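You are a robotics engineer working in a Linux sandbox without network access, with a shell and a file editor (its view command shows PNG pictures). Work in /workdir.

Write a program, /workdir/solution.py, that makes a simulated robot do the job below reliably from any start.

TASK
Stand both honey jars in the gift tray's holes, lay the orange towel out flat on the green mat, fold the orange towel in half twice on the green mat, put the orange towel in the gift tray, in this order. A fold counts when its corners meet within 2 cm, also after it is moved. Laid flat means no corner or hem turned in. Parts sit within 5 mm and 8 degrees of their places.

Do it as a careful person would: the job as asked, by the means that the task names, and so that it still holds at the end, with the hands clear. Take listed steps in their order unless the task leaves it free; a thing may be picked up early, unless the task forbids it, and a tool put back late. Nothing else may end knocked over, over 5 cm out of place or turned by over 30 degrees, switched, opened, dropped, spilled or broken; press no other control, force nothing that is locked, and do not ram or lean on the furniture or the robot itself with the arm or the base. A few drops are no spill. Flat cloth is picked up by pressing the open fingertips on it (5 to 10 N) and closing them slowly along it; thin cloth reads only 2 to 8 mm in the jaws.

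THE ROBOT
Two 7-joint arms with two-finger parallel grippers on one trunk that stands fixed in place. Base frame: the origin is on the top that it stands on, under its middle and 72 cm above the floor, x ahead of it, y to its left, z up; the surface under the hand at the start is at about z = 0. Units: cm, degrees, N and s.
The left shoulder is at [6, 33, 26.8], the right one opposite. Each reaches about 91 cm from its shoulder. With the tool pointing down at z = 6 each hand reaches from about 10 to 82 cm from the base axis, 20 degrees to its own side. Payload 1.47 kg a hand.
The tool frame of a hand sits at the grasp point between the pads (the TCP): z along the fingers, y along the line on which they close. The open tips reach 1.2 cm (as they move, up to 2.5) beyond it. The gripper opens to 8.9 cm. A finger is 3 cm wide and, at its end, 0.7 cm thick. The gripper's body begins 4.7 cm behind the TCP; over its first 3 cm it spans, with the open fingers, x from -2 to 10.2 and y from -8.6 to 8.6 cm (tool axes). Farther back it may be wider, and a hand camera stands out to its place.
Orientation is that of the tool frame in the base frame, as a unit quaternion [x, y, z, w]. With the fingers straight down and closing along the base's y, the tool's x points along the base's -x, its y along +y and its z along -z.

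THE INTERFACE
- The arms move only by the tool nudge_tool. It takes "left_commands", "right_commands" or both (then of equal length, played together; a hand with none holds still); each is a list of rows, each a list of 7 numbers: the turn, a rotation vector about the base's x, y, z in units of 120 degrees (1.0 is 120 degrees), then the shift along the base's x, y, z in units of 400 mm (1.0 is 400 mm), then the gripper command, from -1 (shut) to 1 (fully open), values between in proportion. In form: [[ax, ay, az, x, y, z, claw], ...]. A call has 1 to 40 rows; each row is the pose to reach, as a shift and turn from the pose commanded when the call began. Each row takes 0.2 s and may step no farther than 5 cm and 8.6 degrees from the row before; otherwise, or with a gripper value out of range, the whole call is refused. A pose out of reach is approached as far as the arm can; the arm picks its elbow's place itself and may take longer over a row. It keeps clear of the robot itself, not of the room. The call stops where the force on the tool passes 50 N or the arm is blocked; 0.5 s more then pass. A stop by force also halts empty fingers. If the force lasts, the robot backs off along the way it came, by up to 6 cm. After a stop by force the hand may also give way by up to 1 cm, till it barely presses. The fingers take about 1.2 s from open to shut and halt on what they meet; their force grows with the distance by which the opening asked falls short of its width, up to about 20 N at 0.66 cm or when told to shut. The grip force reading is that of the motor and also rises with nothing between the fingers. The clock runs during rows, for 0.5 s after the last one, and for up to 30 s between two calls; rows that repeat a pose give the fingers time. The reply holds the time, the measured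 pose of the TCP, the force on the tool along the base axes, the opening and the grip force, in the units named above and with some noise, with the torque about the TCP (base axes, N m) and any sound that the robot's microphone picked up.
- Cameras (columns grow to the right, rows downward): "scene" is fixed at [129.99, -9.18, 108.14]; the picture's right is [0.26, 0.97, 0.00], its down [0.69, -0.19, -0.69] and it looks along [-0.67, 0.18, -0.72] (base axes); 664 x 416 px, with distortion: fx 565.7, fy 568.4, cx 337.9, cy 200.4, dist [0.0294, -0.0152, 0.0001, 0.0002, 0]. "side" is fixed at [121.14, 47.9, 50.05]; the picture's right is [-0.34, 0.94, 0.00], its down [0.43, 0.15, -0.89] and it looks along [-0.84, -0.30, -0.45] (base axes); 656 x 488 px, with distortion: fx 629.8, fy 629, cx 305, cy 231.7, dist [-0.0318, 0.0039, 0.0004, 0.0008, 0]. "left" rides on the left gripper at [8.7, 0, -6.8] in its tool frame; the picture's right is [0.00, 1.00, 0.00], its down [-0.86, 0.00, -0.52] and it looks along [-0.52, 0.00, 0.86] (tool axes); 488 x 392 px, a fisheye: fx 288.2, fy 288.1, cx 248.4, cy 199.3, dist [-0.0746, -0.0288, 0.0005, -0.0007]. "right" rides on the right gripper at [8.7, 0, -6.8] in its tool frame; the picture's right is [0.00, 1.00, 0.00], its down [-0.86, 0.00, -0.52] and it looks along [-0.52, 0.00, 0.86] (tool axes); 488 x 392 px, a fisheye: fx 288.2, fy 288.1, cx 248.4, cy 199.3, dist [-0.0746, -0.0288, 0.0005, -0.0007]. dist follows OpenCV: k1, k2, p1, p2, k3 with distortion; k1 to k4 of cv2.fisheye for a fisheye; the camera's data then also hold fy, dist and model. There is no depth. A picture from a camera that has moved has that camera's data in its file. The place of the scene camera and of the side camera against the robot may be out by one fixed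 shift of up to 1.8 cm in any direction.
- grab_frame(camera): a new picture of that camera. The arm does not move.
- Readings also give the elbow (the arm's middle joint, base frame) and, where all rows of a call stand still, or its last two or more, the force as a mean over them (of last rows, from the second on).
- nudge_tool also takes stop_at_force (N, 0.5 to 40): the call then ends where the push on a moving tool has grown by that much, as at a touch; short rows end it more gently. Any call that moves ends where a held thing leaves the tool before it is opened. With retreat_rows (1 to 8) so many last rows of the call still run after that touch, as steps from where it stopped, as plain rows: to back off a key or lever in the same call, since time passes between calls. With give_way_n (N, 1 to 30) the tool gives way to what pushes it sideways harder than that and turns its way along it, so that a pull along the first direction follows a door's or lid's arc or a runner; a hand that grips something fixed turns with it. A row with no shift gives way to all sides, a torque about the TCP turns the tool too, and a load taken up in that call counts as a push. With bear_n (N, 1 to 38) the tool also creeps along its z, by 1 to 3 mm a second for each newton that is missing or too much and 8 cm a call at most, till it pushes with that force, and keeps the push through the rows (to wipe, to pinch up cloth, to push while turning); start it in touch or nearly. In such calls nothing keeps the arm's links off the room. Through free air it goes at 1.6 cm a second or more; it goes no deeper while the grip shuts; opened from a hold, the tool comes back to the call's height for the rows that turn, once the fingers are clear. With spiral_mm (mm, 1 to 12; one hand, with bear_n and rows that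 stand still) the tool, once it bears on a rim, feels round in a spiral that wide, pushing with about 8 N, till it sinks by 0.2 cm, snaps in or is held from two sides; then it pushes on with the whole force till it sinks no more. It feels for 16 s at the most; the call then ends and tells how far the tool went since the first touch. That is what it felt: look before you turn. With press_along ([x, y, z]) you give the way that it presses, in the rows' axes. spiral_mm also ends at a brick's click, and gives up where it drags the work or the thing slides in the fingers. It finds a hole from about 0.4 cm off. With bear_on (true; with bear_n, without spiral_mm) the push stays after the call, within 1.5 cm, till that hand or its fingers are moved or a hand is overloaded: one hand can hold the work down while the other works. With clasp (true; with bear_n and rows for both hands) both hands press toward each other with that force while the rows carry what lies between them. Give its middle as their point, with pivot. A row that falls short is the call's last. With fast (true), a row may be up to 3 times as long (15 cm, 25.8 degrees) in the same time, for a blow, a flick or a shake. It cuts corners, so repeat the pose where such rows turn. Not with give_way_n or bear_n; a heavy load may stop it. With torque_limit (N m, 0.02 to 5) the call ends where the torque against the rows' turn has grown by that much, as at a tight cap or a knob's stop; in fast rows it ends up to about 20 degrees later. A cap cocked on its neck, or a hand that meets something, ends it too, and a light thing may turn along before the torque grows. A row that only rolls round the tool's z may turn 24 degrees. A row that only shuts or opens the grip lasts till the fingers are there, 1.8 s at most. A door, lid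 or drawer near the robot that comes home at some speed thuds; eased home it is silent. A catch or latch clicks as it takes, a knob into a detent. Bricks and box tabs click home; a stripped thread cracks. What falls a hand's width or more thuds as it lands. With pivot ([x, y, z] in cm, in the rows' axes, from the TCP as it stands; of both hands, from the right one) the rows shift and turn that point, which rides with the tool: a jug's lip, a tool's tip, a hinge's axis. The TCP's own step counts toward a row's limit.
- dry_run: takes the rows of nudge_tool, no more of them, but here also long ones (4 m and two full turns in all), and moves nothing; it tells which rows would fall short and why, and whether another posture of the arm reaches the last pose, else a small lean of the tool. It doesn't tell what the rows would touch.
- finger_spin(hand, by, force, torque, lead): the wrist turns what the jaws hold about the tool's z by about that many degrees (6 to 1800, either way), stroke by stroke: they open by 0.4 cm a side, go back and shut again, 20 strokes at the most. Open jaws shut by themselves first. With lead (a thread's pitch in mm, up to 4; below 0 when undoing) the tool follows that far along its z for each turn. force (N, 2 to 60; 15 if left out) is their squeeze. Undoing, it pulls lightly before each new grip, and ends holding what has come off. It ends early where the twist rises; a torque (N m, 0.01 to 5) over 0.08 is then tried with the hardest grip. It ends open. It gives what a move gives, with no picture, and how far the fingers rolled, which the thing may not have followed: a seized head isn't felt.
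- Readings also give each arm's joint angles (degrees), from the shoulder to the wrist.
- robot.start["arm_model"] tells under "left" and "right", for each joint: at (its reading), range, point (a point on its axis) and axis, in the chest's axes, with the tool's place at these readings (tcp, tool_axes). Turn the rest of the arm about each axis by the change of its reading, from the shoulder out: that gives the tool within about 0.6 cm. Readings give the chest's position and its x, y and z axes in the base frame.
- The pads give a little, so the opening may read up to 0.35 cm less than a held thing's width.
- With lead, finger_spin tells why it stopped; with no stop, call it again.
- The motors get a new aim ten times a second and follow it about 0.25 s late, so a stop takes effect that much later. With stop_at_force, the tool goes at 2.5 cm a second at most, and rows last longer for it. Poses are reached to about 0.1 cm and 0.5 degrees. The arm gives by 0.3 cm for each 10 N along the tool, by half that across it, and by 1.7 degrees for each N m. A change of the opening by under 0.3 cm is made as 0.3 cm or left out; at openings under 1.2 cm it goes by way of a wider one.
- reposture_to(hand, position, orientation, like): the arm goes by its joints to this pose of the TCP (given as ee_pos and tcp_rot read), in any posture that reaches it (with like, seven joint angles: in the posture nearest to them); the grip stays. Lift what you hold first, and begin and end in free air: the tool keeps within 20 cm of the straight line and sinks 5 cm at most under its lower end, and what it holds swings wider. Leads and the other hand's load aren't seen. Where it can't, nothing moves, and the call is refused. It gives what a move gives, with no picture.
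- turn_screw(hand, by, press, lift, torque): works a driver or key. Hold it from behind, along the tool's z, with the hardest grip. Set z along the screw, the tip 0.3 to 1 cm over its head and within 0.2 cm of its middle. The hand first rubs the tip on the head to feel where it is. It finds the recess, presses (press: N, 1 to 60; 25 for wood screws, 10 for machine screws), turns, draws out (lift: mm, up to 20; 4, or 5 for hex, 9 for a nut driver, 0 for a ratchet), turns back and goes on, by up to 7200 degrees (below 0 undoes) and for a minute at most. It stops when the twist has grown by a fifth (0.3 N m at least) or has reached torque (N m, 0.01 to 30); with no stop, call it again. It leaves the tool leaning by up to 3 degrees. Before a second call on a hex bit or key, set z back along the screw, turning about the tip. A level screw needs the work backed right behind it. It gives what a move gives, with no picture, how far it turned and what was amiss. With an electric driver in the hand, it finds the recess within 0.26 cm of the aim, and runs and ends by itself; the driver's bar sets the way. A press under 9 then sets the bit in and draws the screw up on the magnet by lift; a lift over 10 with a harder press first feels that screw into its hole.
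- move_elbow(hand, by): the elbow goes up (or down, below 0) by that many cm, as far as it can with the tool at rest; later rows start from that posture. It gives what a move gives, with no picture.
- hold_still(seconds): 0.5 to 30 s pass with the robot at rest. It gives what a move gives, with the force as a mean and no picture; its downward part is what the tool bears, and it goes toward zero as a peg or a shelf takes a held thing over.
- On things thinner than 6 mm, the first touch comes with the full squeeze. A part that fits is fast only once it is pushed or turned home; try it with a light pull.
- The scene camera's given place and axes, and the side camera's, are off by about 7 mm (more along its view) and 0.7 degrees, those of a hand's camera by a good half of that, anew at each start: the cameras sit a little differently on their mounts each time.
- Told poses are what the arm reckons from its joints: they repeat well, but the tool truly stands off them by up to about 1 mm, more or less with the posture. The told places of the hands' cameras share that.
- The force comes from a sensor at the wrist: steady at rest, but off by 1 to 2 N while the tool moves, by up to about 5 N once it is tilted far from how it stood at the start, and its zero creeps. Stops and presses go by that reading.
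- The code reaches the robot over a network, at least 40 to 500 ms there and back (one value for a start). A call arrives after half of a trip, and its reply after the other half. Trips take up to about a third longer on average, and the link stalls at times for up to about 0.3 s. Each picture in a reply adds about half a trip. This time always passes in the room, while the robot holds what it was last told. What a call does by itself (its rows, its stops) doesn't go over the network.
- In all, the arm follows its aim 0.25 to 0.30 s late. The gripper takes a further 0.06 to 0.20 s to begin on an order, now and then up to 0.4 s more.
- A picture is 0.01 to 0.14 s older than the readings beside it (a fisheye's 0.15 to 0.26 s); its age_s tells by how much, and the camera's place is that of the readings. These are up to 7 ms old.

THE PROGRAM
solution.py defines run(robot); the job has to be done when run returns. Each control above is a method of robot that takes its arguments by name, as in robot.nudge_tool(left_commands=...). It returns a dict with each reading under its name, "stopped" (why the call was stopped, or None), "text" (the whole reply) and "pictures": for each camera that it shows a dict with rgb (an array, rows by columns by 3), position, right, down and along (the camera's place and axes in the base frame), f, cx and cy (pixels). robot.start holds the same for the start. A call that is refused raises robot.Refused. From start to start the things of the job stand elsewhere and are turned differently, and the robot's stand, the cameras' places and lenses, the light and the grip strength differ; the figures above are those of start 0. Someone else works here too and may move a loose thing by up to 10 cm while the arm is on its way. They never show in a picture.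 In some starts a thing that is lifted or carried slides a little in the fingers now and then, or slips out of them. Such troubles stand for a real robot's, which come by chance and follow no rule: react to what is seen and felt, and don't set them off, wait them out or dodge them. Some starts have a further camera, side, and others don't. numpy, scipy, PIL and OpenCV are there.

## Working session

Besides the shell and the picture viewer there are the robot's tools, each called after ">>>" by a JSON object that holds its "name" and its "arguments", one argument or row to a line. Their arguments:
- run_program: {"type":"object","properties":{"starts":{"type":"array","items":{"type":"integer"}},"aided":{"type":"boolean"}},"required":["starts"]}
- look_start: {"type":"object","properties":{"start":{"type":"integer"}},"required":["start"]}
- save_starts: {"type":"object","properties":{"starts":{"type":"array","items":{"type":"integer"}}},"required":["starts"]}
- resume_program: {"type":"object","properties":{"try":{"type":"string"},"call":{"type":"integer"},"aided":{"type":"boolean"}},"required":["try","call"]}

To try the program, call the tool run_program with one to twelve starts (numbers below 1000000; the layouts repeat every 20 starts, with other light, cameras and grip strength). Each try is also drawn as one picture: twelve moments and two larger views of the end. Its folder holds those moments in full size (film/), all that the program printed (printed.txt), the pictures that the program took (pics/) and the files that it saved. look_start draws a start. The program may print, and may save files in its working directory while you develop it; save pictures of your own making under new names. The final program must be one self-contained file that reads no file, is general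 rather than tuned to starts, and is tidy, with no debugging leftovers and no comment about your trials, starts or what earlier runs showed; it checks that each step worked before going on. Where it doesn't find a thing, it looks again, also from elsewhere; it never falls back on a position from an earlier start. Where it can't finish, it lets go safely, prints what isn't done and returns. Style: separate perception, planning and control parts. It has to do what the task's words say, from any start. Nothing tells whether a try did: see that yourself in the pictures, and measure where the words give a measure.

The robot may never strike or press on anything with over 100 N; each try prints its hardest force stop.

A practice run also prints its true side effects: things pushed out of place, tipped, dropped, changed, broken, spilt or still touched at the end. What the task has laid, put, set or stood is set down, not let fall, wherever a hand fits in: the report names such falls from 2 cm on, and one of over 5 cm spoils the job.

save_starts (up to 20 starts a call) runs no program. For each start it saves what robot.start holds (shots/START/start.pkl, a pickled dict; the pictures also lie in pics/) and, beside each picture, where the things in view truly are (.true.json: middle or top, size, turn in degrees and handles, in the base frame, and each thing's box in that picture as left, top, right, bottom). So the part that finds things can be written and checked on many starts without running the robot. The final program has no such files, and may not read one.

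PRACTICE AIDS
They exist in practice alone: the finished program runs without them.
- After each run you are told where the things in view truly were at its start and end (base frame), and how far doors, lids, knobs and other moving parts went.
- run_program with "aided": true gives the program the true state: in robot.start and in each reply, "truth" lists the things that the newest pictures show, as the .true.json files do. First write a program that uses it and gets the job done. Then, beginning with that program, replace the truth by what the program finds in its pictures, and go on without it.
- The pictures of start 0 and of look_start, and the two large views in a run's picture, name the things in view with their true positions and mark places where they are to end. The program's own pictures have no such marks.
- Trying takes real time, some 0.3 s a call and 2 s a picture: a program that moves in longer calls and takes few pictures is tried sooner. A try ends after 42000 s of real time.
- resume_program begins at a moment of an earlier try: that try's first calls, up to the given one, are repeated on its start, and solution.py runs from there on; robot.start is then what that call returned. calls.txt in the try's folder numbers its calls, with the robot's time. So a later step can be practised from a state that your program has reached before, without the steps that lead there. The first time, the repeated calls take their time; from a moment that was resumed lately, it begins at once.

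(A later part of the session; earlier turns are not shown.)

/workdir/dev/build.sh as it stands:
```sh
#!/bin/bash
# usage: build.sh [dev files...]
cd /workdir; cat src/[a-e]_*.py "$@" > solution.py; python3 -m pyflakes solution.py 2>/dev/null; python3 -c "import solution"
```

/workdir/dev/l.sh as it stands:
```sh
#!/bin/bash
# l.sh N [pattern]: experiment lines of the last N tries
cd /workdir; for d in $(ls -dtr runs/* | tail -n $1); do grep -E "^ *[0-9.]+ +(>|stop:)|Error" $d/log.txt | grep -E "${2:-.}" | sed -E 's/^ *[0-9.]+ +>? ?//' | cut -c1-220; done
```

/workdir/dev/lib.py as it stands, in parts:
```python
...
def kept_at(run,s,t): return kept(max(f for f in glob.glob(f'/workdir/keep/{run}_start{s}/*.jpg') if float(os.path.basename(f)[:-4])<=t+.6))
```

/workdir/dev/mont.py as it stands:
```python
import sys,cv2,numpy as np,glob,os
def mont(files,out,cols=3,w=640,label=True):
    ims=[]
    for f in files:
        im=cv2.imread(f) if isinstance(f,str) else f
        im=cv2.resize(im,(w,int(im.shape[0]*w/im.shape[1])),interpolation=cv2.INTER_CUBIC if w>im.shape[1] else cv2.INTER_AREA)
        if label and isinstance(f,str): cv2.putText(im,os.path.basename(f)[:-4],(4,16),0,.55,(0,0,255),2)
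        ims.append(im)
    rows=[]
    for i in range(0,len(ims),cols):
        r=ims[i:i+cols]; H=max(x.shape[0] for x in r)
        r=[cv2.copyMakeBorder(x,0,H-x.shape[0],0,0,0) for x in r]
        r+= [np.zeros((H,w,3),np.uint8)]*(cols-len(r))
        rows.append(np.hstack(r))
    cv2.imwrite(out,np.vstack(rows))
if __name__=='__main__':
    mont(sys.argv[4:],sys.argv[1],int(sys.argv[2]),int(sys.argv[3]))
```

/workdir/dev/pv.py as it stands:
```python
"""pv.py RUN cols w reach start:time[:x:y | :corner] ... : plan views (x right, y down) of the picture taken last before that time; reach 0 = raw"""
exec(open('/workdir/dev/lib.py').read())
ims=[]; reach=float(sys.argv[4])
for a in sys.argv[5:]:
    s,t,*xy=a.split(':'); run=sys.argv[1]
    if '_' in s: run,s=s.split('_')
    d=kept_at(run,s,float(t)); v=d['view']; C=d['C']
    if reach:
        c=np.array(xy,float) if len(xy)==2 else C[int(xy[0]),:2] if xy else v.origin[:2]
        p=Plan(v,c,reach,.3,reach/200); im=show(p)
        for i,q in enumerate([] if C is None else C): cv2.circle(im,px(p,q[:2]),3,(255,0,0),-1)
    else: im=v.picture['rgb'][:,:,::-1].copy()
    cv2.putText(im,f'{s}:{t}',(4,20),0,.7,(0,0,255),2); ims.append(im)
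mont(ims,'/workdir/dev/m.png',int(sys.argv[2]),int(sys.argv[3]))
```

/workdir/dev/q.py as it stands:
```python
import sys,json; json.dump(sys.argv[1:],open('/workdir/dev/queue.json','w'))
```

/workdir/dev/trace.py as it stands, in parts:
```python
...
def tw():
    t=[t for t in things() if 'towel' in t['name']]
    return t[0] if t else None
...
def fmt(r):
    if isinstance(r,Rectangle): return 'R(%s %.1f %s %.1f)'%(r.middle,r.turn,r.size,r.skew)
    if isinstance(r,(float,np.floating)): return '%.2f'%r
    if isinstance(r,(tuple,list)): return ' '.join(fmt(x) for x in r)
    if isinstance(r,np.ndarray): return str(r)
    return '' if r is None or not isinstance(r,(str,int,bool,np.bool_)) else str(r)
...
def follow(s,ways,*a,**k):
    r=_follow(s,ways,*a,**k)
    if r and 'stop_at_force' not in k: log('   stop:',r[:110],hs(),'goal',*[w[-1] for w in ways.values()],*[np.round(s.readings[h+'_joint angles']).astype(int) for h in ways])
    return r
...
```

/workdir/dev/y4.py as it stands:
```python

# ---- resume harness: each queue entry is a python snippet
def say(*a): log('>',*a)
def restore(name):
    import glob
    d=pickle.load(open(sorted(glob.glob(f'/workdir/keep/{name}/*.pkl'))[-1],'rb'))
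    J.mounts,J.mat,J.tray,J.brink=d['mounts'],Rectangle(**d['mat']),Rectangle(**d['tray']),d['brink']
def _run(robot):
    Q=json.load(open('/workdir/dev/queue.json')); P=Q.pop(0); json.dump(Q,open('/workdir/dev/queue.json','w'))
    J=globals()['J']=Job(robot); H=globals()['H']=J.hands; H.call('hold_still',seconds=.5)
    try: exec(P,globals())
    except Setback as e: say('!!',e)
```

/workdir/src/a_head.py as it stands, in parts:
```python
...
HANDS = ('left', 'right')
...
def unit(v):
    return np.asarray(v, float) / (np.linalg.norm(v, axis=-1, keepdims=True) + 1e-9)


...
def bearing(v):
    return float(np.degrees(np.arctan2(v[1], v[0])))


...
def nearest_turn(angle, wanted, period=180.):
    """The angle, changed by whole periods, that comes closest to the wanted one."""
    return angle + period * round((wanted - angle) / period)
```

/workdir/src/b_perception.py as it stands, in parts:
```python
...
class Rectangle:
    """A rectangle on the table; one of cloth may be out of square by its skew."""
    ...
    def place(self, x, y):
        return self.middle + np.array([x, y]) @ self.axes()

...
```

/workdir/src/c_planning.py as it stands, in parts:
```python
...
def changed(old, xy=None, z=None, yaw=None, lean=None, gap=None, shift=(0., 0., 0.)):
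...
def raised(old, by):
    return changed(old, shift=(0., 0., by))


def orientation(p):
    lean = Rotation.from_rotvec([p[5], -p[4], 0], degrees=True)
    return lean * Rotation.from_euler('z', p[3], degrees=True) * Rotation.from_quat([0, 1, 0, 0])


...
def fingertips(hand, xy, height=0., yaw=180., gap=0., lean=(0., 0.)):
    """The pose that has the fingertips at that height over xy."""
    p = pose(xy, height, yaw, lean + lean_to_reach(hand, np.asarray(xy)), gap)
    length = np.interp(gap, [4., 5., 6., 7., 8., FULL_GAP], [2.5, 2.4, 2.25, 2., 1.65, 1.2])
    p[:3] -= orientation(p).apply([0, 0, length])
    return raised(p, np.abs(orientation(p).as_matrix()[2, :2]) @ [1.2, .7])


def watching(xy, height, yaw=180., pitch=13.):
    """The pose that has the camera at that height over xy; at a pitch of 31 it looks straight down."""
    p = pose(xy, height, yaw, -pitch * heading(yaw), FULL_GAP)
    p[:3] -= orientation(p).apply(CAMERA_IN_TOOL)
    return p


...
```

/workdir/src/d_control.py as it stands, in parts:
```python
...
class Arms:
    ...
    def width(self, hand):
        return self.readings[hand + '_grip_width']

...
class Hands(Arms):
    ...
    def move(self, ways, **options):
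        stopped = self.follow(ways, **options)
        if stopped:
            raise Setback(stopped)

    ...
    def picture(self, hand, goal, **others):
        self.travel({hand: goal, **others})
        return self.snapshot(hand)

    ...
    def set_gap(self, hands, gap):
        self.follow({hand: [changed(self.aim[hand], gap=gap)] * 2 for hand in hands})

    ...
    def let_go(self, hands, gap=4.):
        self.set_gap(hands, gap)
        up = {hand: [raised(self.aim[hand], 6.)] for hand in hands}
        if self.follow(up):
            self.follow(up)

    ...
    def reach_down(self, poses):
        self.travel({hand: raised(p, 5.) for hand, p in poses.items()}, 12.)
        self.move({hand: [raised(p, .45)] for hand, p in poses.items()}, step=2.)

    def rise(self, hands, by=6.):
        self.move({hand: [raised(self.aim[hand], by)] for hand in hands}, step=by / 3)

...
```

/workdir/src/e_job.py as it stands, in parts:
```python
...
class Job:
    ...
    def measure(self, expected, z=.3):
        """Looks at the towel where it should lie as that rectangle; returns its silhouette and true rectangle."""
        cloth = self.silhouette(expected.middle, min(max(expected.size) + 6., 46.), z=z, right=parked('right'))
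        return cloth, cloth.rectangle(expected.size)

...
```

```bash
cd /workdir && for p in 61:347 61:400 61:449 69:341 69:391 69:432 71:370 71:418 71:503 73:337 73:396 73:444; do s=${p%:*}; t=${p#*:}; echo $s $(grep -E "grab_frame" runs/073_start$s/calls.txt | grep -E " $t\.[0-9]" | head -1 | cut -c1-70); done
cat >> dev/y4.py <<'EOF'
def TC(): return np.array(tw()['own_corners'])
def show(tag):
    C=TC(); say(tag,'spread %.1f'%max(np.linalg.norm(a-b) for a in C for b in C),'at',C[3,:2],str(np.round(C-[*C[3,:2],0],1).tolist()).replace(' ',''),'w %.2f %.2f'%(H.width('left'),H.width('right')))
def P2(): 
    C=TC()[:,:2].mean(0); return Rectangle(C+[-7.5,10.7],0.,np.array([15.75,21.5]))
def jog(outer,gap,by,force=2.,y=1.8,hand='right',roll=0.,steps=2):
    C=TC(); edge=C[:,0].max(); at=np.array([edge+outer-gap/2,C[:,1].mean()+y])
    H.reach_down({hand:fingertips(hand,at,.4,270. if hand=='right' else 90.,gap,lean=(roll,0.)),})
    for k in range(steps):
        g=H.aim[hand][6]; H.follow({hand:[changed(H.aim[hand],gap=x) for x in np.linspace(g,g-by/steps,3)]},bear_n=force,press_along=[0,0,-1]); show('jog')
    H.rise([hand]); show('up')
EOF
dev/build.sh dev/trace.py dev/y4.py; python3 dev/q.py "restore('073_start69');show('0');H.rest(['left']);jog(-.7,4.,1.8);J.measure(P2(),.6)" "restore('073_start69');show('0');H.rest(['left']);jog(.3,5.,2.4,roll=-5.);J.measure(P2(),.6)"
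```

```text
61 131 347.5 s grab_frame
61
61 164 449.5 s grab_frame
69 146 341.2 s grab_frame
69 162 391.7 s grab_frame
69 179 432.7 s grab_frame
71 176 370.7 s grab_frame
71 192 418.9 s grab_frame
71
73 137 337.7 s grab_frame
73 153 396.9 s grab_frame
73
```

>>> {"name": "resume_program", "arguments": {
  "try": "073_start69",
  "call": 179,
  "aided": true
}}

```text
start 69: the program ran to its end; ended at 454 s after 9 calls; force stops 0; side effects: none; picture: runs/074_start69/film.png
truly, at the start (base frame, cm): little honey jar middle [31.9, 21.9, 3.8], turned 71.0 degrees; little honey jar middle [35.3, 31.6, 3.8], turned 54.0 degrees; orange towel middle [39.5, -17.0, 2.1], its own corners [[28.7, -26.2, 0.6], [30.3, -17.8, 0.1], [51.4, -11.7, 0.7], [35.2, -21.2, 5.6]], 20% lying open; green mat top [30.0, 15.5, 0.0], turned 90.0 degrees; gift tray top [37.5, 53.0, 0.5], turned 90.0 degrees; gift tray middle [34.0, 53.0, 1.8], turned 90.0 degrees
truly, at the end (base frame, cm): little honey jar middle [19.8, 60.0, 4.3], turned 158.0 degrees; little honey jar middle [19.8, 46.0, 4.3], turned 8.0 degrees; orange towel middle [41.2, 1.8, 0.3], its own corners [[48.6, -7.8, 0.1], [47.3, -9.4, 0.8], [49.2, -8.6, 1.0], [49.1, -8.3, 0.3]], 26% lying open; green mat top [30.0, 15.5, 0.0], turned 90.0 degrees; gift tray top [37.5, 53.0, 0.5], turned 90.0 degrees
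```

>>> {"name": "resume_program", "arguments": {
  "try": "073_start69",
  "call": 179,
  "aided": true
}}

```text
start 69: the program ran to its end; ended at 453 s after 9 calls; force stops 0; side effects: none; picture: runs/075_start69/film.png
truly, at the start (base frame, cm): little honey jar middle [31.9, 21.9, 3.8], turned 71.0 degrees; little honey jar middle [35.3, 31.6, 3.8], turned 54.0 degrees; orange towel middle [39.5, -17.0, 2.1], its own corners [[28.7, -26.2, 0.6], [30.3, -17.8, 0.1], [51.4, -11.7, 0.7], [35.2, -21.2, 5.6]], 20% lying open; green mat top [30.0, 15.5, 0.0], turned 90.0 degrees; gift tray top [37.5, 53.0, 0.5], turned 90.0 degrees; gift tray middle [34.0, 53.0, 1.8], turned 90.0 degrees
truly, at the end (base frame, cm): little honey jar middle [19.8, 60.0, 4.3], turned 158.0 degrees; little honey jar middle [19.8, 46.0, 4.3], turned 8.0 degrees; orange towel middle [41.2, 1.7, 0.3], its own corners [[48.0, -8.3, 0.1], [47.2, -9.4, 0.8], [49.0, -8.4, 0.5], [48.8, -8.5, 0.2]], 27% lying open; green mat top [30.0, 15.5, 0.0], turned 90.0 degrees; gift tray top [37.5, 53.0, 0.5], turned 90.0 degrees
```

```bash
cd /workdir; dev/l.sh 2; cat dev/lp.py
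```

```text
0 spread 2.5 at [48.8 -8.3] [[-0.4,0.4,0.1],[-2.2,-1.1,0.8],[0.0,-0.3,1.1],[0.0,0.0,0.4]] w 8.89 8.89
jog spread 2.1 at [48.8 -8.4] [[-0.5,0.5,0.1],[-1.9,-0.9,0.4],[-0.2,-0.2,0.3],[0.0,0.0,0.2]] w 8.89 2.95
jog spread 2.0 at [48.8 -8.4] [[-0.5,0.5,0.1],[-1.8,-0.9,0.5],[-0.1,-0.2,0.4],[0.0,0.0,0.3]] w 8.89 2.12
up spread 2.2 at [49.1 -8.3] [[-0.5,0.5,0.1],[-1.8,-1.1,0.8],[0.1,-0.3,1.0],[0.0,0.0,0.3]] w 8.89 2.09
0 spread 2.5 at [48.8 -8.3] [[-0.4,0.4,0.1],[-2.2,-1.1,0.8],[0.0,-0.3,1.1],[0.0,0.0,0.4]] w 8.89 8.89
jog spread 2.4 at [48.7 -8.3] [[-0.4,0.4,0.1],[-2.2,-1.0,0.4],[-0.3,-0.2,1.1],[0.0,0.0,0.2]] w 8.89 3.74
jog spread 2.4 at [48.1 -8.2] [[-0.3,0.2,0.1],[-1.7,-1.0,1.5],[-0.2,-0.3,1.2],[0.0,0.0,0.1]] w 8.89 2.59
up spread 2.1 at [48.8 -8.5] [[-0.8,0.2,0.1],[-1.6,-0.9,0.8],[0.2,0.1,0.5],[0.0,0.0,0.2]] w 8.89 2.59
"""lp.py N cols w : the last picture of each of the last N tries"""
exec(open('/workdir/dev/lib.py').read())
ims=[]
for d in sorted(glob.glob('/workdir/runs/*'))[-int(sys.argv[1]):]:
    im=cv2.imread(sorted(glob.glob(d+'/pics/*.png'))[-1])[:270,70:430].copy(); cv2.putText(im,d.split('/')[-1],(4,16),0,.5,(0,0,255),1); ims.append(im)
mont(ims,'/workdir/dev/m.png',int(sys.argv[2]),int(sys.argv[3]))
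```

```bash
cd /workdir && cat >> dev/y4.py <<'EOF'
def flat():
    C=TC()[:,:2]; cloth,R=J.measure(Rectangle(C.mean(0),0.,np.array([31.5,43.])))
    u=(C[0]-C[1]+C[3]-C[2])/2; v=(C[0]-C[3]+C[1]-C[2])/2
    say('flat',fmt(R),'true shear %.1f'%np.degrees(np.arcsin(unit(u)@unit(v))),'diag %.1f %.1f'%(np.linalg.norm(C[0]-C[2]),np.linalg.norm(C[1]-C[3]))); return R
def unshear(R,by,force=4.):
    s=-np.sign(R.skew); a,b=R.place(-12*s,17),R.place(12*s,-17); d=unit(b-a)
    yaw=nearest_turn(bearing(d)+90,180.)
    H.reach_down({'left':fingertips('left',a,0.,yaw),'right':fingertips('right',b,0.,yaw)})
    H.follow({h:[H.aim[h]]*3+[changed(H.aim[h],shift=(*(k*d*by/2),0.))]*2 for h,k in zip(HANDS,(-1,1))},step=.3,bear_n=force,press_along=[0,0,-1])
    C=TC(); say('pulled diag %.1f %.1f'%(np.linalg.norm(C[0]-C[2]),np.linalg.norm(C[1]-C[3])),H.readings['left_wrist_force'],H.readings['right_wrist_force'])
    H.rise(HANDS)
EOF
dev/build.sh dev/trace.py dev/y4.py; python3 dev/q.py "restore('073_start69');R=flat();unshear(R,1.2);R=flat();unshear(R,1.2);R=flat();R=J.fold(R,False);show('F1');R=J.fold(R,True);show('F2')"; python3 dev/pv.py 073 3 440 26 69:341 71:370 69:391
```

```text
(no output)
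```

>>> {"name": "resume_program", "arguments": {
  "try": "073_start69",
  "call": 146,
  "aided": true
}}

```text
start 69: the program ran to its end; ended at 468 s after 48 calls; force stops 0; side effects: none; picture: runs/076_start69/film.png
truly, at the start (base frame, cm): little honey jar middle [31.9, 21.9, 3.8], turned 71.0 degrees; little honey jar middle [35.3, 31.6, 3.8], turned 54.0 degrees; orange towel middle [39.5, -17.0, 2.1], its own corners [[28.7, -26.2, 0.6], [30.3, -17.8, 0.1], [51.4, -11.7, 0.7], [35.2, -21.2, 5.6]], 20% lying open; green mat top [30.0, 15.5, 0.0], turned 90.0 degrees; gift tray top [37.5, 53.0, 0.5], turned 90.0 degrees; gift tray middle [34.0, 53.0, 1.8], turned 90.0 degrees
truly, at the end (base frame, cm): little honey jar middle [19.8, 60.0, 4.3], turned 158.0 degrees; little honey jar middle [19.8, 46.0, 4.3], turned 8.0 degrees; orange towel middle [43.7, 5.6, 0.6], its own corners [[48.5, -7.5, 0.1], [49.0, -7.8, 0.2], [57.8, 11.7, -0.5], [57.1, 6.3, -1.6]], 36% lying open; green mat top [30.0, 15.5, 0.0], turned 90.0 degrees; gift tray top [37.5, 53.0, 0.5], turned 90.0 degrees
```

```bash
cd /workdir; dev/l.sh 1; python3 dev/s.py 076
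```

```text
flat R([34.7 14.7] 2.0 [31.5 43.2] -1.3) true shear 0.9 diag 53.0 52.2
pulled diag 53.1 53.1 [1.5, -2.0, 4.9] [-1.3, 0.8, 3.5]
flat R([34.7 14.7] 1.6 [31.5 43.5] -0.6) true shear 0.2 diag 53.1 52.9
pulled diag 52.9 53.6 [2.4, -1.5, 4.8] [-1.6, 1.6, 5.0]
flat R([34.9 14.7] 1.1 [31.6 43.6] 0.2) true shear -0.3 diag 53.0 53.3
F1 spread 31.6 at [49.3 -8.1] [[-0.6,-0.2,1.0],[-0.2,30.7,0.6],[-0.2,31.4,0.3],[0.0,0.0,0.4]] w 8.89 8.89
!! the corners of the fold do not meet
69: [31.5x43.2 f0.4 o0.99@344] [31.5x43.5 f0.4 o1.00@357] [31.6x43.6 f0.4 o1.00@371] w29/29 Rl Rr [21.5x31.8 f0.2 F1=0.8,0.9@426] w40/25 <13.9,12.7> <12.8,13.7> Rl [16.4x24.3 f2.7 F2=21.4@467] !!fold:fold do not meet@467 END@467 21.4 z-2
```

View /workdir/dev/m.png

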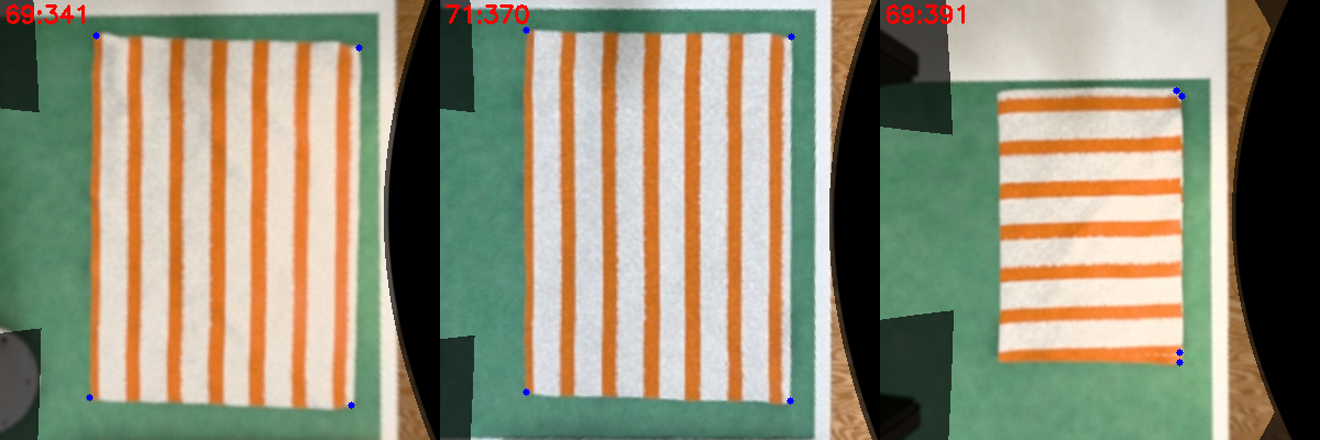

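```bash
cd /workdir; python3 - <<'EOF'
import json,numpy as np
np.set_printoptions(precision=1,suppress=True,linewidth=200)
for s in ('073_start61','073_start69','073_start71','073_start73','076_start69','042_start1'):
    R=[json.loads(l) for l in open(f'/workdir/runs/{s}/data.jsonl')]
    for r in R:
        if not r['C']: continue
        C=np.array(r['C']); L,Rt=np.array(r['tips']['left']),np.array(r['tips']['right'])
        if 17<np.linalg.norm(L-Rt)<21 and r['tag'] in('gather','lift','carry'):
            d=(Rt-L)[:2]; d/=np.linalg.norm(d); n=np.array([-d[1],d[0]])
            print(s,r['tag'],'span %.1f'%np.linalg.norm(L-Rt),'z %.1f'%L[2],'across',(C[:,:2]-Rt[:2])@n,'along',(C[:,:2]-Rt[:2])@d,r['w'])
EOF
grep ">" runs/042_start1/log.txt | cut -c1-200; python3 - <<'EOF'
exec(open('/workdir/dev/lib.py').read())
ims=[]
for run,s,t in (('073',61,418),('073',69,406),('073',71,477),('073',73,417),('076',69,441),('073',71,438)):
    d=kept_at(run,s,t+.3); im=d['view'].picture['rgb'][100:330,90:410,::-1].copy(); cv2.putText(im,f"{run} {s}:{t} {d['hand']}",(4,16),0,.5,(0,0,255),1); ims.append(im)
mont(ims,'/workdir/dev/m.png',3,440)
EOF
```

```text
073_start61 gather span 19.0 z 1.7 across [-13.8  12.4  13.7 -13.4] along [1.  0.9 1.  1.1] {'left': 0.44, 'right': 0.4}
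073_start61 lift span 18.9 z 5.1 across [-12.3  10.7  12.  -11.9] along [0.9 1.  1.1 0.9] {'left': 0.44, 'right': 0.4}
073_start61 carry span 18.9 z 1.4 across [13.4 11.8 13.6 13.8] along [0.9 1.6 1.  0.7] {'left': 0.36, 'right': 0.4}
073_start69 gather span 18.6 z 1.8 across [-13.6  12.3  13.9 -13.3] along [0.8 1.6 1.4 1.3] {'left': 0.4, 'right': 0.43}
073_start69 lift span 18.7 z 5.1 across [-12.2  10.5  12.1 -11.9] along [0.5 1.6 1.5 1.1] {'left': 0.4, 'right': 0.43}
073_start69 carry span 18.7 z 1.4 across [13.5 11.7 13.9 13.9] along [0.7 2.2 1.4 1.1] {'left': 0.4, 'right': 0.4}
073_start71 gather span 18.7 z 1.7 across [-14.4  12.8  13.9 -13.6] along [1.4 1.3 1.6 1.3] {'left': 0.47, 'right': 1.21}
073_start71 lift span 18.8 z 5.2 across [-13.   11.2  12.4 -12.4] along [1.2 1.3 1.4 0.8] {'left': 0.47, 'right': 1.21}
073_start71 gather span 18.9 z 1.7 across [-14.   12.3  13.8 -13.3] along [1.5 1.7 1.7 1.5] {'left': 0.43, 'right': 0.43}
073_start71 lift span 19.0 z 5.3 across [-12.5  10.2  11.6 -11.9] along [1.2 1.7 1.7 1.2] {'left': 0.43, 'right': 0.43}
073_start71 carry span 19.0 z 1.4 across [13.6 11.3 14.  13.9] along [1.2 2.1 1.2 0.9] {'left': 0.4, 'right': 0.4}
073_start73 gather span 18.6 z 1.7 across [-13.8  12.3  13.6 -13.4] along [1.1 1.5 1.6 1. ] {'left': 0.28, 'right': 0.44}
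073_start73 lift span 18.6 z 5.2 across [-12.2  10.2  11.4 -11.7] along [1.2 1.9 2.1 1. ] {'left': 0.28, 'right': 0.44}
073_start73 carry span 18.6 z 1.4 across [13.4 11.7 13.6 13.5] along [1.3 2.2 1.6 1.9] {'left': 0.24, 'right': 0.4}
076_start69 gather span 18.7 z 1.7 across [-13.7  13.4  14.1 -13.6] along [0.8 1.3 1.3 1.4] {'left': 0.4, 'right': 0.25}
076_start69 lift span 18.8 z 5.2 across [-12.2  12.3  13.1 -12.5] along [0.5 0.7 0.7 0.8] {'left': 0.4, 'right': 0.25}
076_start69 carry span 18.7 z 1.3 across [13.4 13.9 22.7 22. ] along [  0.3   0.6 -19.  -13.5] {'left': 0.36, 'right': 0.25}
042_start1 carry span 19.0 z 16.9 across [ 0.5 -0.3 -0.7  0.9] along [-20.4 -20.1 -20.2 -20.1] {'left': 0.41, 'right': 0.36}
042_start1 carry span 19.1 z 1.5 across [13.9 13.5 13.4 13.4] along [-20.4 -20.7 -20.7 -20.5] {'left': 0.41, 'right': 0.36}
 280.1  > ridge([5.,1.3],rows=6,force=10.,yawl=180.);comb()
 292.3  > g1.3 top 2.1 1.4 bot 2.0 1.4 w 1.32 1.32 F 12 9
 295.3  > g0.0 top 1.9 1.7 bot 1.8 1.6 w 0.41 0.36 F 2 5
 297.9  > hang top 13.6 14.0 bot 14.3 14.0 w 0.41 0.36
 308.6  > laid [[52.9,13.4,0.6],[52.5,13.7,0.7],[52.4,13.7,0.1],[52.4,13.5,1.1]] max 1.0 top 2.8 w 0.41 0.36
 310.6  > F2 [[53.0,13.4,0.6],[52.5,13.7,0.7],[52.4,13.6,0.1],[52.4,13.5,1.1]] max 1.0 top 1.3 w 3.00 2.95
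```

View /workdir/dev/m.png

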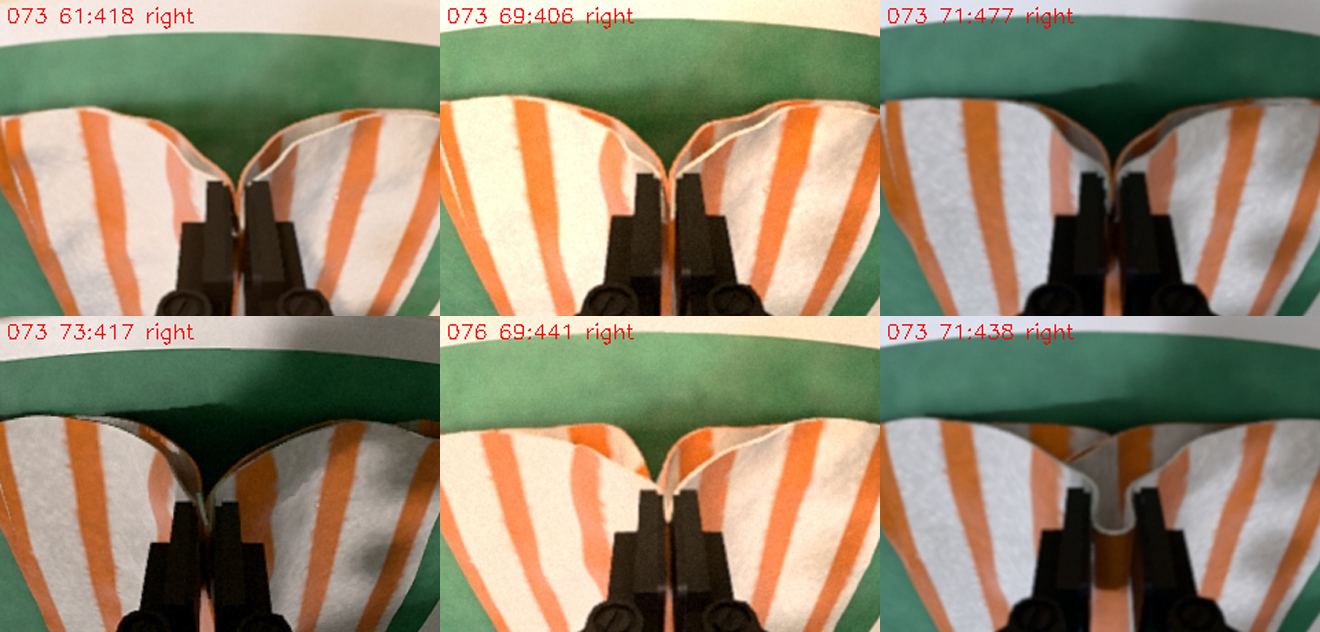

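```bash
cd /workdir && cat >> dev/y4.py <<'EOF'
def sweep(h,y=1.8,hand='right',x0=-18.,x1=1.,roll=0.):
    C=TC(); edge=C[:,0].max(); Y=C[:,1].mean()+y
    a,b=(fingertips(hand,(edge+x,Y),h,270. if hand=='right' else 90.,0.,lean=(roll,0.)) for x in (x0,x1))
    H.reach_down({hand:a}); H.move({hand:[a,(a*2+b)/3]},step=.8); show('third'); H.move({hand:[b]},step=.8); H.rise([hand]); show('swept top %.1f'%tw()['top_z'])
def pull(by,x=-7.,y=1.8,hand='right',yaw=270.,gap=3.8,up=1.):
    C=TC(); edge=C[:,0].max(); Y=C[:,1].mean()+y
    H.reach_down({hand:fingertips(hand,(edge+x,Y),.4,yaw,gap)})
    H.follow({hand:[changed(H.aim[hand],gap=g) for g in np.linspace(gap,1.3,7)]},bear_n=5.); H.set_gap([hand],0.); show('pinched')
    H.move({hand:[raised(H.aim[hand],up),changed(H.aim[hand],shift=(by,0,up)),changed(H.aim[hand],shift=(by,0,.3))]},step=.8); show('pulled')
    H.let_go([hand],3.); show('free top %.1f'%tw()['top_z'])
EOF
dev/build.sh dev/trace.py dev/y4.py; P="restore('073_start69');show('0');H.rest(['left'])"; python3 dev/q.py "$P;sweep(.8);J.measure(P2(),.6)" "$P;sweep(.65,roll=-25.);J.measure(P2(),.6)" "$P;pull(2.,-4.,2.2,180.);J.measure(P2(),.6)"
```

```text
(no output)
```

>>> {"name": "resume_program", "arguments": {
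  "try": "073_start69",
  "call": 179,
  "aided": true
}}

```text
start 69: the program ran to its end; ended at 455 s after 9 calls; force stops 0; side effects: none; picture: runs/077_start69/film.png
truly, at the start (base frame, cm): little honey jar middle [31.9, 21.9, 3.8], turned 71.0 degrees; little honey jar middle [35.3, 31.6, 3.8], turned 54.0 degrees; orange towel middle [39.5, -17.0, 2.1], its own corners [[28.7, -26.2, 0.6], [30.3, -17.8, 0.1], [51.4, -11.7, 0.7], [35.2, -21.2, 5.6]], 20% lying open; green mat top [30.0, 15.5, 0.0], turned 90.0 degrees; gift tray top [37.5, 53.0, 0.5], turned 90.0 degrees; gift tray middle [34.0, 53.0, 1.8], turned 90.0 degrees
truly, at the end (base frame, cm): little honey jar middle [19.8, 60.0, 4.3], turned 158.0 degrees; little honey jar middle [19.8, 46.0, 4.3], turned 8.0 degrees; orange towel middle [41.3, 1.9, 0.4], its own corners [[48.6, -7.7, 0.1], [47.2, -8.8, 0.9], [49.1, -8.4, 1.0], [49.1, -8.2, 0.4]], 26% lying open; green mat top [30.0, 15.5, 0.0], turned 90.0 degrees; gift tray top [37.5, 53.0, 0.5], turned 90.0 degrees
```

>>> {"name": "resume_program", "arguments": {
  "try": "073_start69",
  "call": 179,
  "aided": true
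}}

```text
start 69: the program ran to its end; ended at 458 s after 9 calls; force stops 0; side effects: none; picture: runs/078_start69/film.png
truly, at the start (base frame, cm): little honey jar middle [31.9, 21.9, 3.8], turned 71.0 degrees; little honey jar middle [35.3, 31.6, 3.8], turned 54.0 degrees; orange towel middle [39.5, -17.0, 2.1], its own corners [[28.7, -26.2, 0.6], [30.3, -17.8, 0.1], [51.4, -11.7, 0.7], [35.2, -21.2, 5.6]], 20% lying open; green mat top [30.0, 15.5, 0.0], turned 90.0 degrees; gift tray top [37.5, 53.0, 0.5], turned 90.0 degrees; gift tray middle [34.0, 53.0, 1.8], turned 90.0 degrees
truly, at the end (base frame, cm): little honey jar middle [19.8, 60.0, 4.3], turned 158.0 degrees; little honey jar middle [19.8, 46.0, 4.3], turned 8.0 degrees; orange towel middle [41.5, 1.8, 0.4], its own corners [[49.2, -7.5, 0.1], [47.9, -8.7, 0.8], [49.8, -8.2, 1.0], [49.7, -7.9, 0.4]], 26% lying open; green mat top [30.0, 15.5, 0.0], turned 90.0 degrees; gift tray top [37.5, 53.0, 0.5], turned 90.0 degrees
```

>>> {"name": "resume_program", "arguments": {
  "try": "073_start69",
  "call": 179,
  "aided": true
}}

```text
start 69: the program crashed; ended at 438 s after 2 calls; force stops 0; side effects: none; picture: runs/079_start69/film.png
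truly, at the start (base frame, cm): little honey jar middle [31.9, 21.9, 3.8], turned 71.0 degrees; little honey jar middle [35.3, 31.6, 3.8], turned 54.0 degrees; orange towel middle [39.5, -17.0, 2.1], its own corners [[28.7, -26.2, 0.6], [30.3, -17.8, 0.1], [51.4, -11.7, 0.7], [35.2, -21.2, 5.6]], 20% lying open; green mat top [30.0, 15.5, 0.0], turned 90.0 degrees; gift tray top [37.5, 53.0, 0.5], turned 90.0 degrees; gift tray middle [34.0, 53.0, 1.8], turned 90.0 degrees
truly, at the end (base frame, cm): little honey jar middle [19.8, 60.0, 4.3], turned 158.0 degrees; little honey jar middle [19.8, 46.0, 4.3], turned 8.0 degrees; orange towel middle [41.1, 1.9, 0.4], its own corners [[48.4, -7.9, 0.1], [46.6, -9.4, 0.8], [48.8, -8.6, 1.1], [48.8, -8.3, 0.4]], 27% lying open; green mat top [30.0, 15.5, 0.0], turned 90.0 degrees; gift tray top [37.5, 53.0, 0.5], turned 90.0 degrees; gift tray middle [34.0, 53.0, 1.8], turned 90.0 degrees
Traceback (most recent call last):
  File "solution.py", line 1487, in run
    try: _run(robot)
         ~~~~^^^^^^^
  File "solution.py", line 1509, in _run
    try: exec(P,globals())
         ~~~~^^^^^^^^^^^^^
  File "<string>", line 1, in <module>
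  File "solution.py", line 1539, in pull
    H.reach_down({hand:fingertips(hand,(edge+x,Y),.4,yaw,gap)})
                       ~~~~~~~~~~^^^^^^^^^^^^^^^^^^^^^^^^^^^^
  File "solution.py", line 524, in fingertips
    p = pose(xy, height, yaw, lean + lean_to_reach(hand, np.asarray(xy)), gap)
                                     ~~~~~~~~~~~~~^^^^^^^^^^^^^^^^^^^^^^
  File "solution.py", line 517, in lean_to_reach
    inward = SHOULDER[hand] - xy
             ~~~~~~~~^^^^^^
KeyError: 180.0
```

```bash
cd /workdir; dev/l.sh 3; python3 dev/lp.py 3 3 440
```

```text
0 spread 2.5 at [48.8 -8.3] [[-0.4,0.4,0.1],[-2.2,-1.1,0.8],[0.0,-0.3,1.1],[0.0,0.0,0.4]] w 8.89 8.89
third spread 2.5 at [49.  -8.2] [[-0.5,0.4,0.1],[-2.3,-0.9,0.9],[0.0,-0.3,1.1],[0.0,0.0,0.4]] w 8.89 0.00
swept top 2.2 spread 2.1 at [49.1 -8.2] [[-0.5,0.5,0.1],[-1.9,-0.6,0.9],[0.0,-0.2,1.0],[0.0,0.0,0.4]] w 8.89 0.00
0 spread 2.5 at [48.8 -8.3] [[-0.4,0.4,0.1],[-2.2,-1.1,0.8],[0.0,-0.3,1.1],[0.0,0.0,0.4]] w 8.89 8.89
third spread 2.4 at [48.8 -8.3] [[-0.4,0.4,0.1],[-2.2,-1.0,0.8],[0.1,-0.3,1.1],[0.0,0.0,0.4]] w 8.89 0.00
swept top 2.1 spread 2.0 at [49.7 -7.9] [[-0.5,0.4,0.1],[-1.8,-0.8,0.8],[0.1,-0.3,1.0],[0.0,0.0,0.4]] w 8.89 0.00
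0 spread 2.5 at [48.8 -8.3] [[-0.4,0.4,0.1],[-2.2,-1.1,0.8],[0.0,-0.3,1.1],[0.0,0.0,0.4]] w 8.89 8.89
KeyError: 180.0
```

View /workdir/dev/m.png

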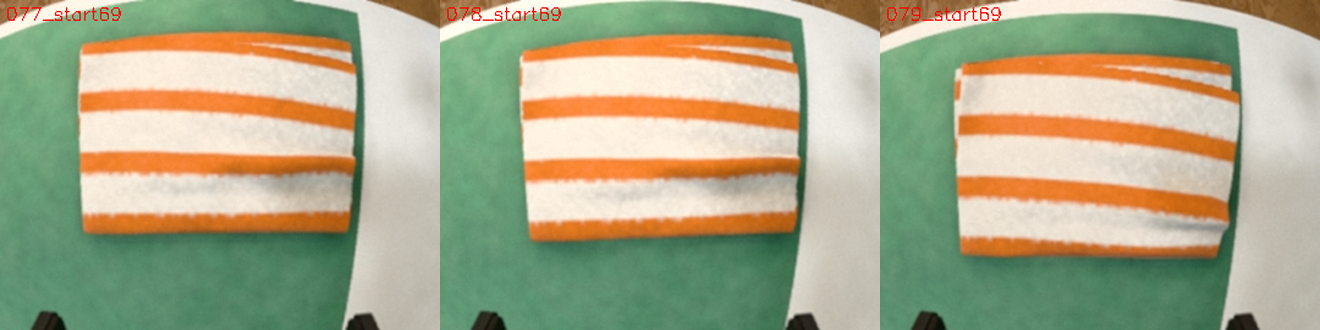

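```bash
cd /workdir && cat >> dev/y4.py <<'EOF'
def endview():
    C=TC(); H.picture('right',watching((C[:,0].max()-8.,C[:,1].mean()-15.),13.,270.,-22.))
EOF
cat > dev/lq.py <<'EOF'
"""lq.py N k cols w : the last k pictures of each of the last N tries"""
exec(open('/workdir/dev/lib.py').read())
ims=[]
for d in sorted(glob.glob('/workdir/runs/*'))[-int(sys.argv[1]):]:
  for f in sorted(glob.glob(d.replace('runs','keep')+'/*.jpg'))[-int(sys.argv[2]):]:
    im=cv2.imread(f)[30:290,50:450].copy(); cv2.putText(im,f[14:-4],(4,16),0,.5,(0,0,255),1); ims.append(im)
mont(ims,'/workdir/dev/m.png',int(sys.argv[3]),int(sys.argv[4]))
EOF
dev/build.sh dev/trace.py dev/y4.py; P="restore('073_start69');show('0');H.rest(['left'])"; python3 dev/q.py "$P;endview();pull(2.,-4.,2.2,yaw=180.);endview();J.measure(P2(),.6)"
```

```text
(no output)
```

>>> {"name": "resume_program", "arguments": {
  "try": "073_start69",
  "call": 179,
  "aided": true
}}

```text
start 69: the program ran to its end; ended at 474 s after 15 calls; force stops 0; side effects: none; picture: runs/080_start69/film.png
truly, at the start (base frame, cm): little honey jar middle [31.9, 21.9, 3.8], turned 71.0 degrees; little honey jar middle [35.3, 31.6, 3.8], turned 54.0 degrees; orange towel middle [39.5, -17.0, 2.1], its own corners [[28.7, -26.2, 0.6], [30.3, -17.8, 0.1], [51.4, -11.7, 0.7], [35.2, -21.2, 5.6]], 20% lying open; green mat top [30.0, 15.5, 0.0], turned 90.0 degrees; gift tray top [37.5, 53.0, 0.5], turned 90.0 degrees; gift tray middle [34.0, 53.0, 1.8], turned 90.0 degrees
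truly, at the end (base frame, cm): little honey jar middle [19.8, 60.0, 4.3], turned 158.0 degrees; little honey jar middle [19.8, 46.0, 4.3], turned 8.0 degrees; orange towel middle [42.0, 1.3, 0.4], its own corners [[50.1, -7.7, 0.1], [48.8, -9.2, 0.6], [50.5, -8.4, 0.9], [50.5, -8.1, 0.4]], 26% lying open; green mat top [30.0, 15.5, 0.0], turned 90.0 degrees; gift tray top [37.5, 53.0, 0.5], turned 90.0 degrees
```

```bash
cd /workdir && dev/l.sh 1; python3 dev/lq.py 1 3 3 520
```

```text
0 spread 2.5 at [48.8 -8.3] [[-0.4,0.4,0.1],[-2.2,-1.1,0.8],[0.0,-0.3,1.1],[0.0,0.0,0.4]] w 8.89 8.89
pinched spread 2.1 at [48.8 -8.1] [[-0.3,0.4,0.1],[-2.0,0.2,0.5],[0.1,-0.2,0.7],[0.0,0.0,0.5]] w 8.89 0.32
pulled spread 1.8 at [50.5 -8.1] [[-0.4,0.4,0.1],[-1.8,0.3,0.6],[-0.1,-0.3,0.7],[0.0,0.0,0.5]] w 8.89 0.32
free top 2.0 spread 2.0 at [50.5 -8.1] [[-0.4,0.4,0.1],[-1.7,-1.1,0.6],[0.0,-0.3,0.9],[0.0,0.0,0.4]] w 8.89 2.99
```

View /workdir/dev/m.png

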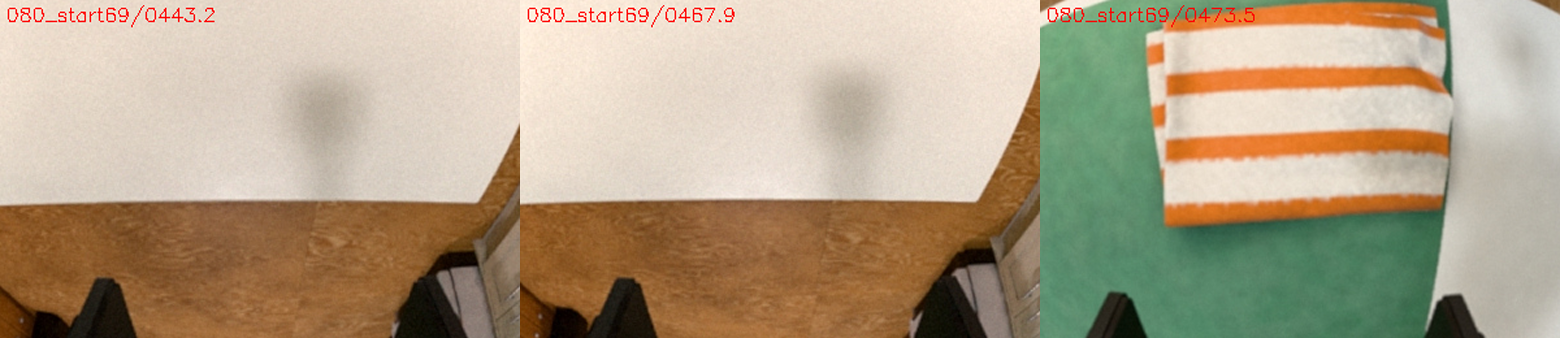

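```bash
cd /workdir && sed -i 's/C\[:,1\].mean()-15.),13.,270.,-22.))/C[:,1].mean()-16.),8.,90.,-24.))/' dev/y4.py; python3 - <<'EOF'
exec(open('/workdir/dev/lib.py').read())
p=watching((40,-24),8.,90.,-24.); print(p, p[:3]+orientation(p).apply([10.2,0,-4.7]), p[:3]+orientation(p).apply([1.5,0,1.2]))
EOF
dev/build.sh dev/trace.py dev/y4.py; P="restore('073_start69');show('0');H.rest(['left'])"; python3 dev/q.py "$P;endview();sweep(.65,roll=-25.);endview()"
```

```text
[ 40.   -13.29   5.33  90.     0.    24.     8.9 ] [ 40.   -24.52   5.47] [ 40.   -14.17   3.62]
```

>>> {"name": "resume_program", "arguments": {
  "try": "073_start69",
  "call": 179,
  "aided": true
}}

```text
start 69: the program ran to its end; ended at 469 s after 11 calls; force stops 0; side effects: none; picture: runs/081_start69/film.png
truly, at the start (base frame, cm): little honey jar middle [31.9, 21.9, 3.8], turned 71.0 degrees; little honey jar middle [35.3, 31.6, 3.8], turned 54.0 degrees; orange towel middle [39.5, -17.0, 2.1], its own corners [[28.7, -26.2, 0.6], [30.3, -17.8, 0.1], [51.4, -11.7, 0.7], [35.2, -21.2, 5.6]], 20% lying open; green mat top [30.0, 15.5, 0.0], turned 90.0 degrees; gift tray top [37.5, 53.0, 0.5], turned 90.0 degrees; gift tray middle [34.0, 53.0, 1.8], turned 90.0 degrees
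truly, at the end (base frame, cm): little honey jar middle [19.8, 60.0, 4.3], turned 158.0 degrees; little honey jar middle [19.8, 46.0, 4.3], turned 8.0 degrees; orange towel middle [41.3, 1.9, 0.4], its own corners [[48.7, -7.7, 0.1], [47.4, -8.8, 0.9], [49.2, -8.4, 1.0], [49.2, -8.1, 0.4]], 26% lying open; green mat top [30.0, 15.5, 0.0], turned 90.0 degrees; gift tray top [37.5, 53.0, 0.5], turned 90.0 degrees; gift tray middle [34.0, 53.0, 1.8], turned 90.0 degrees
```

```bash
cd /workdir && sed -i 's/\[30:290,50:450\]/[eval(os.environ.get("CROP","np.s_[30:290,50:450]"))]/' dev/lq.py; CROP="np.s_[90:230,80:420]" python3 dev/lq.py 1 2 2 780
```

```text
(no output)
```

View /workdir/dev/m.png

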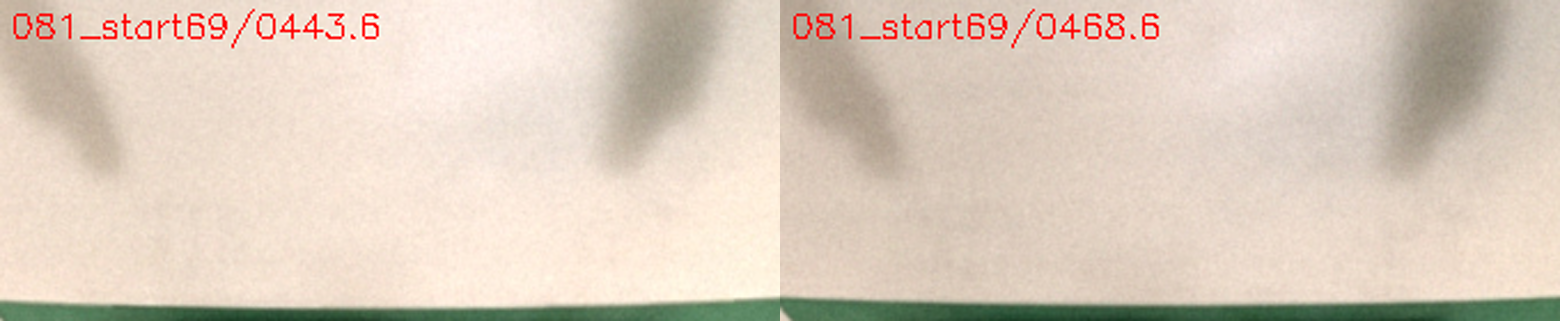

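```bash
cd /workdir && CROP="np.s_[215:310,80:420]" python3 dev/lq.py 1 2 1 1000; python3 -c "
import cv2; im=cv2.imread('dev/m.png'); cv2.imwrite('dev/m.png',im[::-1])"
```

```text
(no output)
```

View /workdir/dev/m.png

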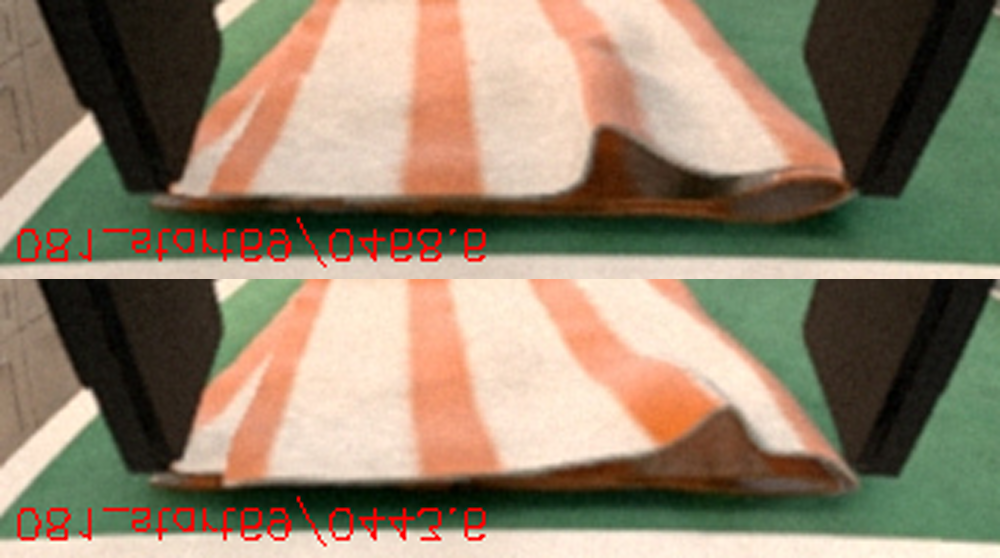

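```bash
cd /workdir; cat >> dev/y4.py <<'EOF'
def part(g0,g1,force,x0=1.4,y=2.,hand='right',yaw=90.):
    C=TC(); spine=C[:,0].max()-15.6; Y=C[:,1].mean()+y
    H.reach_down({hand:fingertips(hand,(spine+x0+g0/2,Y),.5,yaw,g0)}); p=H.aim[hand]
    H.follow({hand:[p]*3+[changed(p,gap=g,shift=((g-g0)/2,0,0)) for g in np.linspace(g0,g1,7)]},bear_n=force,press_along=[0,0,-1]); show('parted')
    H.rise([hand]); show('up top %.1f'%tw()['top_z'])
EOF
cat > dev/ev.sh <<'EOF'
#!/bin/bash
# ev.sh N k cols: end views
cd /workdir; FLIP=1 CROP="np.s_[310:205:-1,70:430]" python3 dev/lq.py $1 $2 ${3:-2} 720
EOF
chmod +x dev/ev.sh; dev/build.sh dev/trace.py dev/y4.py; P="restore('073_start69');H.rest(['left'])"; python3 dev/q.py "$P;part(4.5,7.5,8.);endview()" "$P;part(3.5,7.,5.);endview()"
```

```text
(no output)
```

>>> {"name": "resume_program", "arguments": {
  "try": "073_start69",
  "call": 179,
  "aided": true
}}

```text
start 69: the program ran to its end; ended at 450 s after 8 calls; force stops 0; side effects: none; picture: runs/082_start69/film.png
truly, at the start (base frame, cm): little honey jar middle [31.9, 21.9, 3.8], turned 71.0 degrees; little honey jar middle [35.3, 31.6, 3.8], turned 54.0 degrees; orange towel middle [39.5, -17.0, 2.1], its own corners [[28.7, -26.2, 0.6], [30.3, -17.8, 0.1], [51.4, -11.7, 0.7], [35.2, -21.2, 5.6]], 20% lying open; green mat top [30.0, 15.5, 0.0], turned 90.0 degrees; gift tray top [37.5, 53.0, 0.5], turned 90.0 degrees; gift tray middle [34.0, 53.0, 1.8], turned 90.0 degrees
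truly, at the end (base frame, cm): little honey jar middle [19.8, 60.0, 4.3], turned 158.0 degrees; little honey jar middle [19.8, 46.0, 4.3], turned 8.0 degrees; orange towel middle [41.2, 1.9, 0.3], its own corners [[48.5, -7.8, 0.1], [47.9, -8.6, 0.9], [49.0, -8.5, 0.9], [48.9, -8.2, 0.4]], 26% lying open; green mat top [30.0, 15.5, 0.0], turned 90.0 degrees; gift tray top [37.5, 53.0, 0.5], turned 90.0 degrees; gift tray middle [34.0, 53.0, 1.8], turned 90.0 degrees
```

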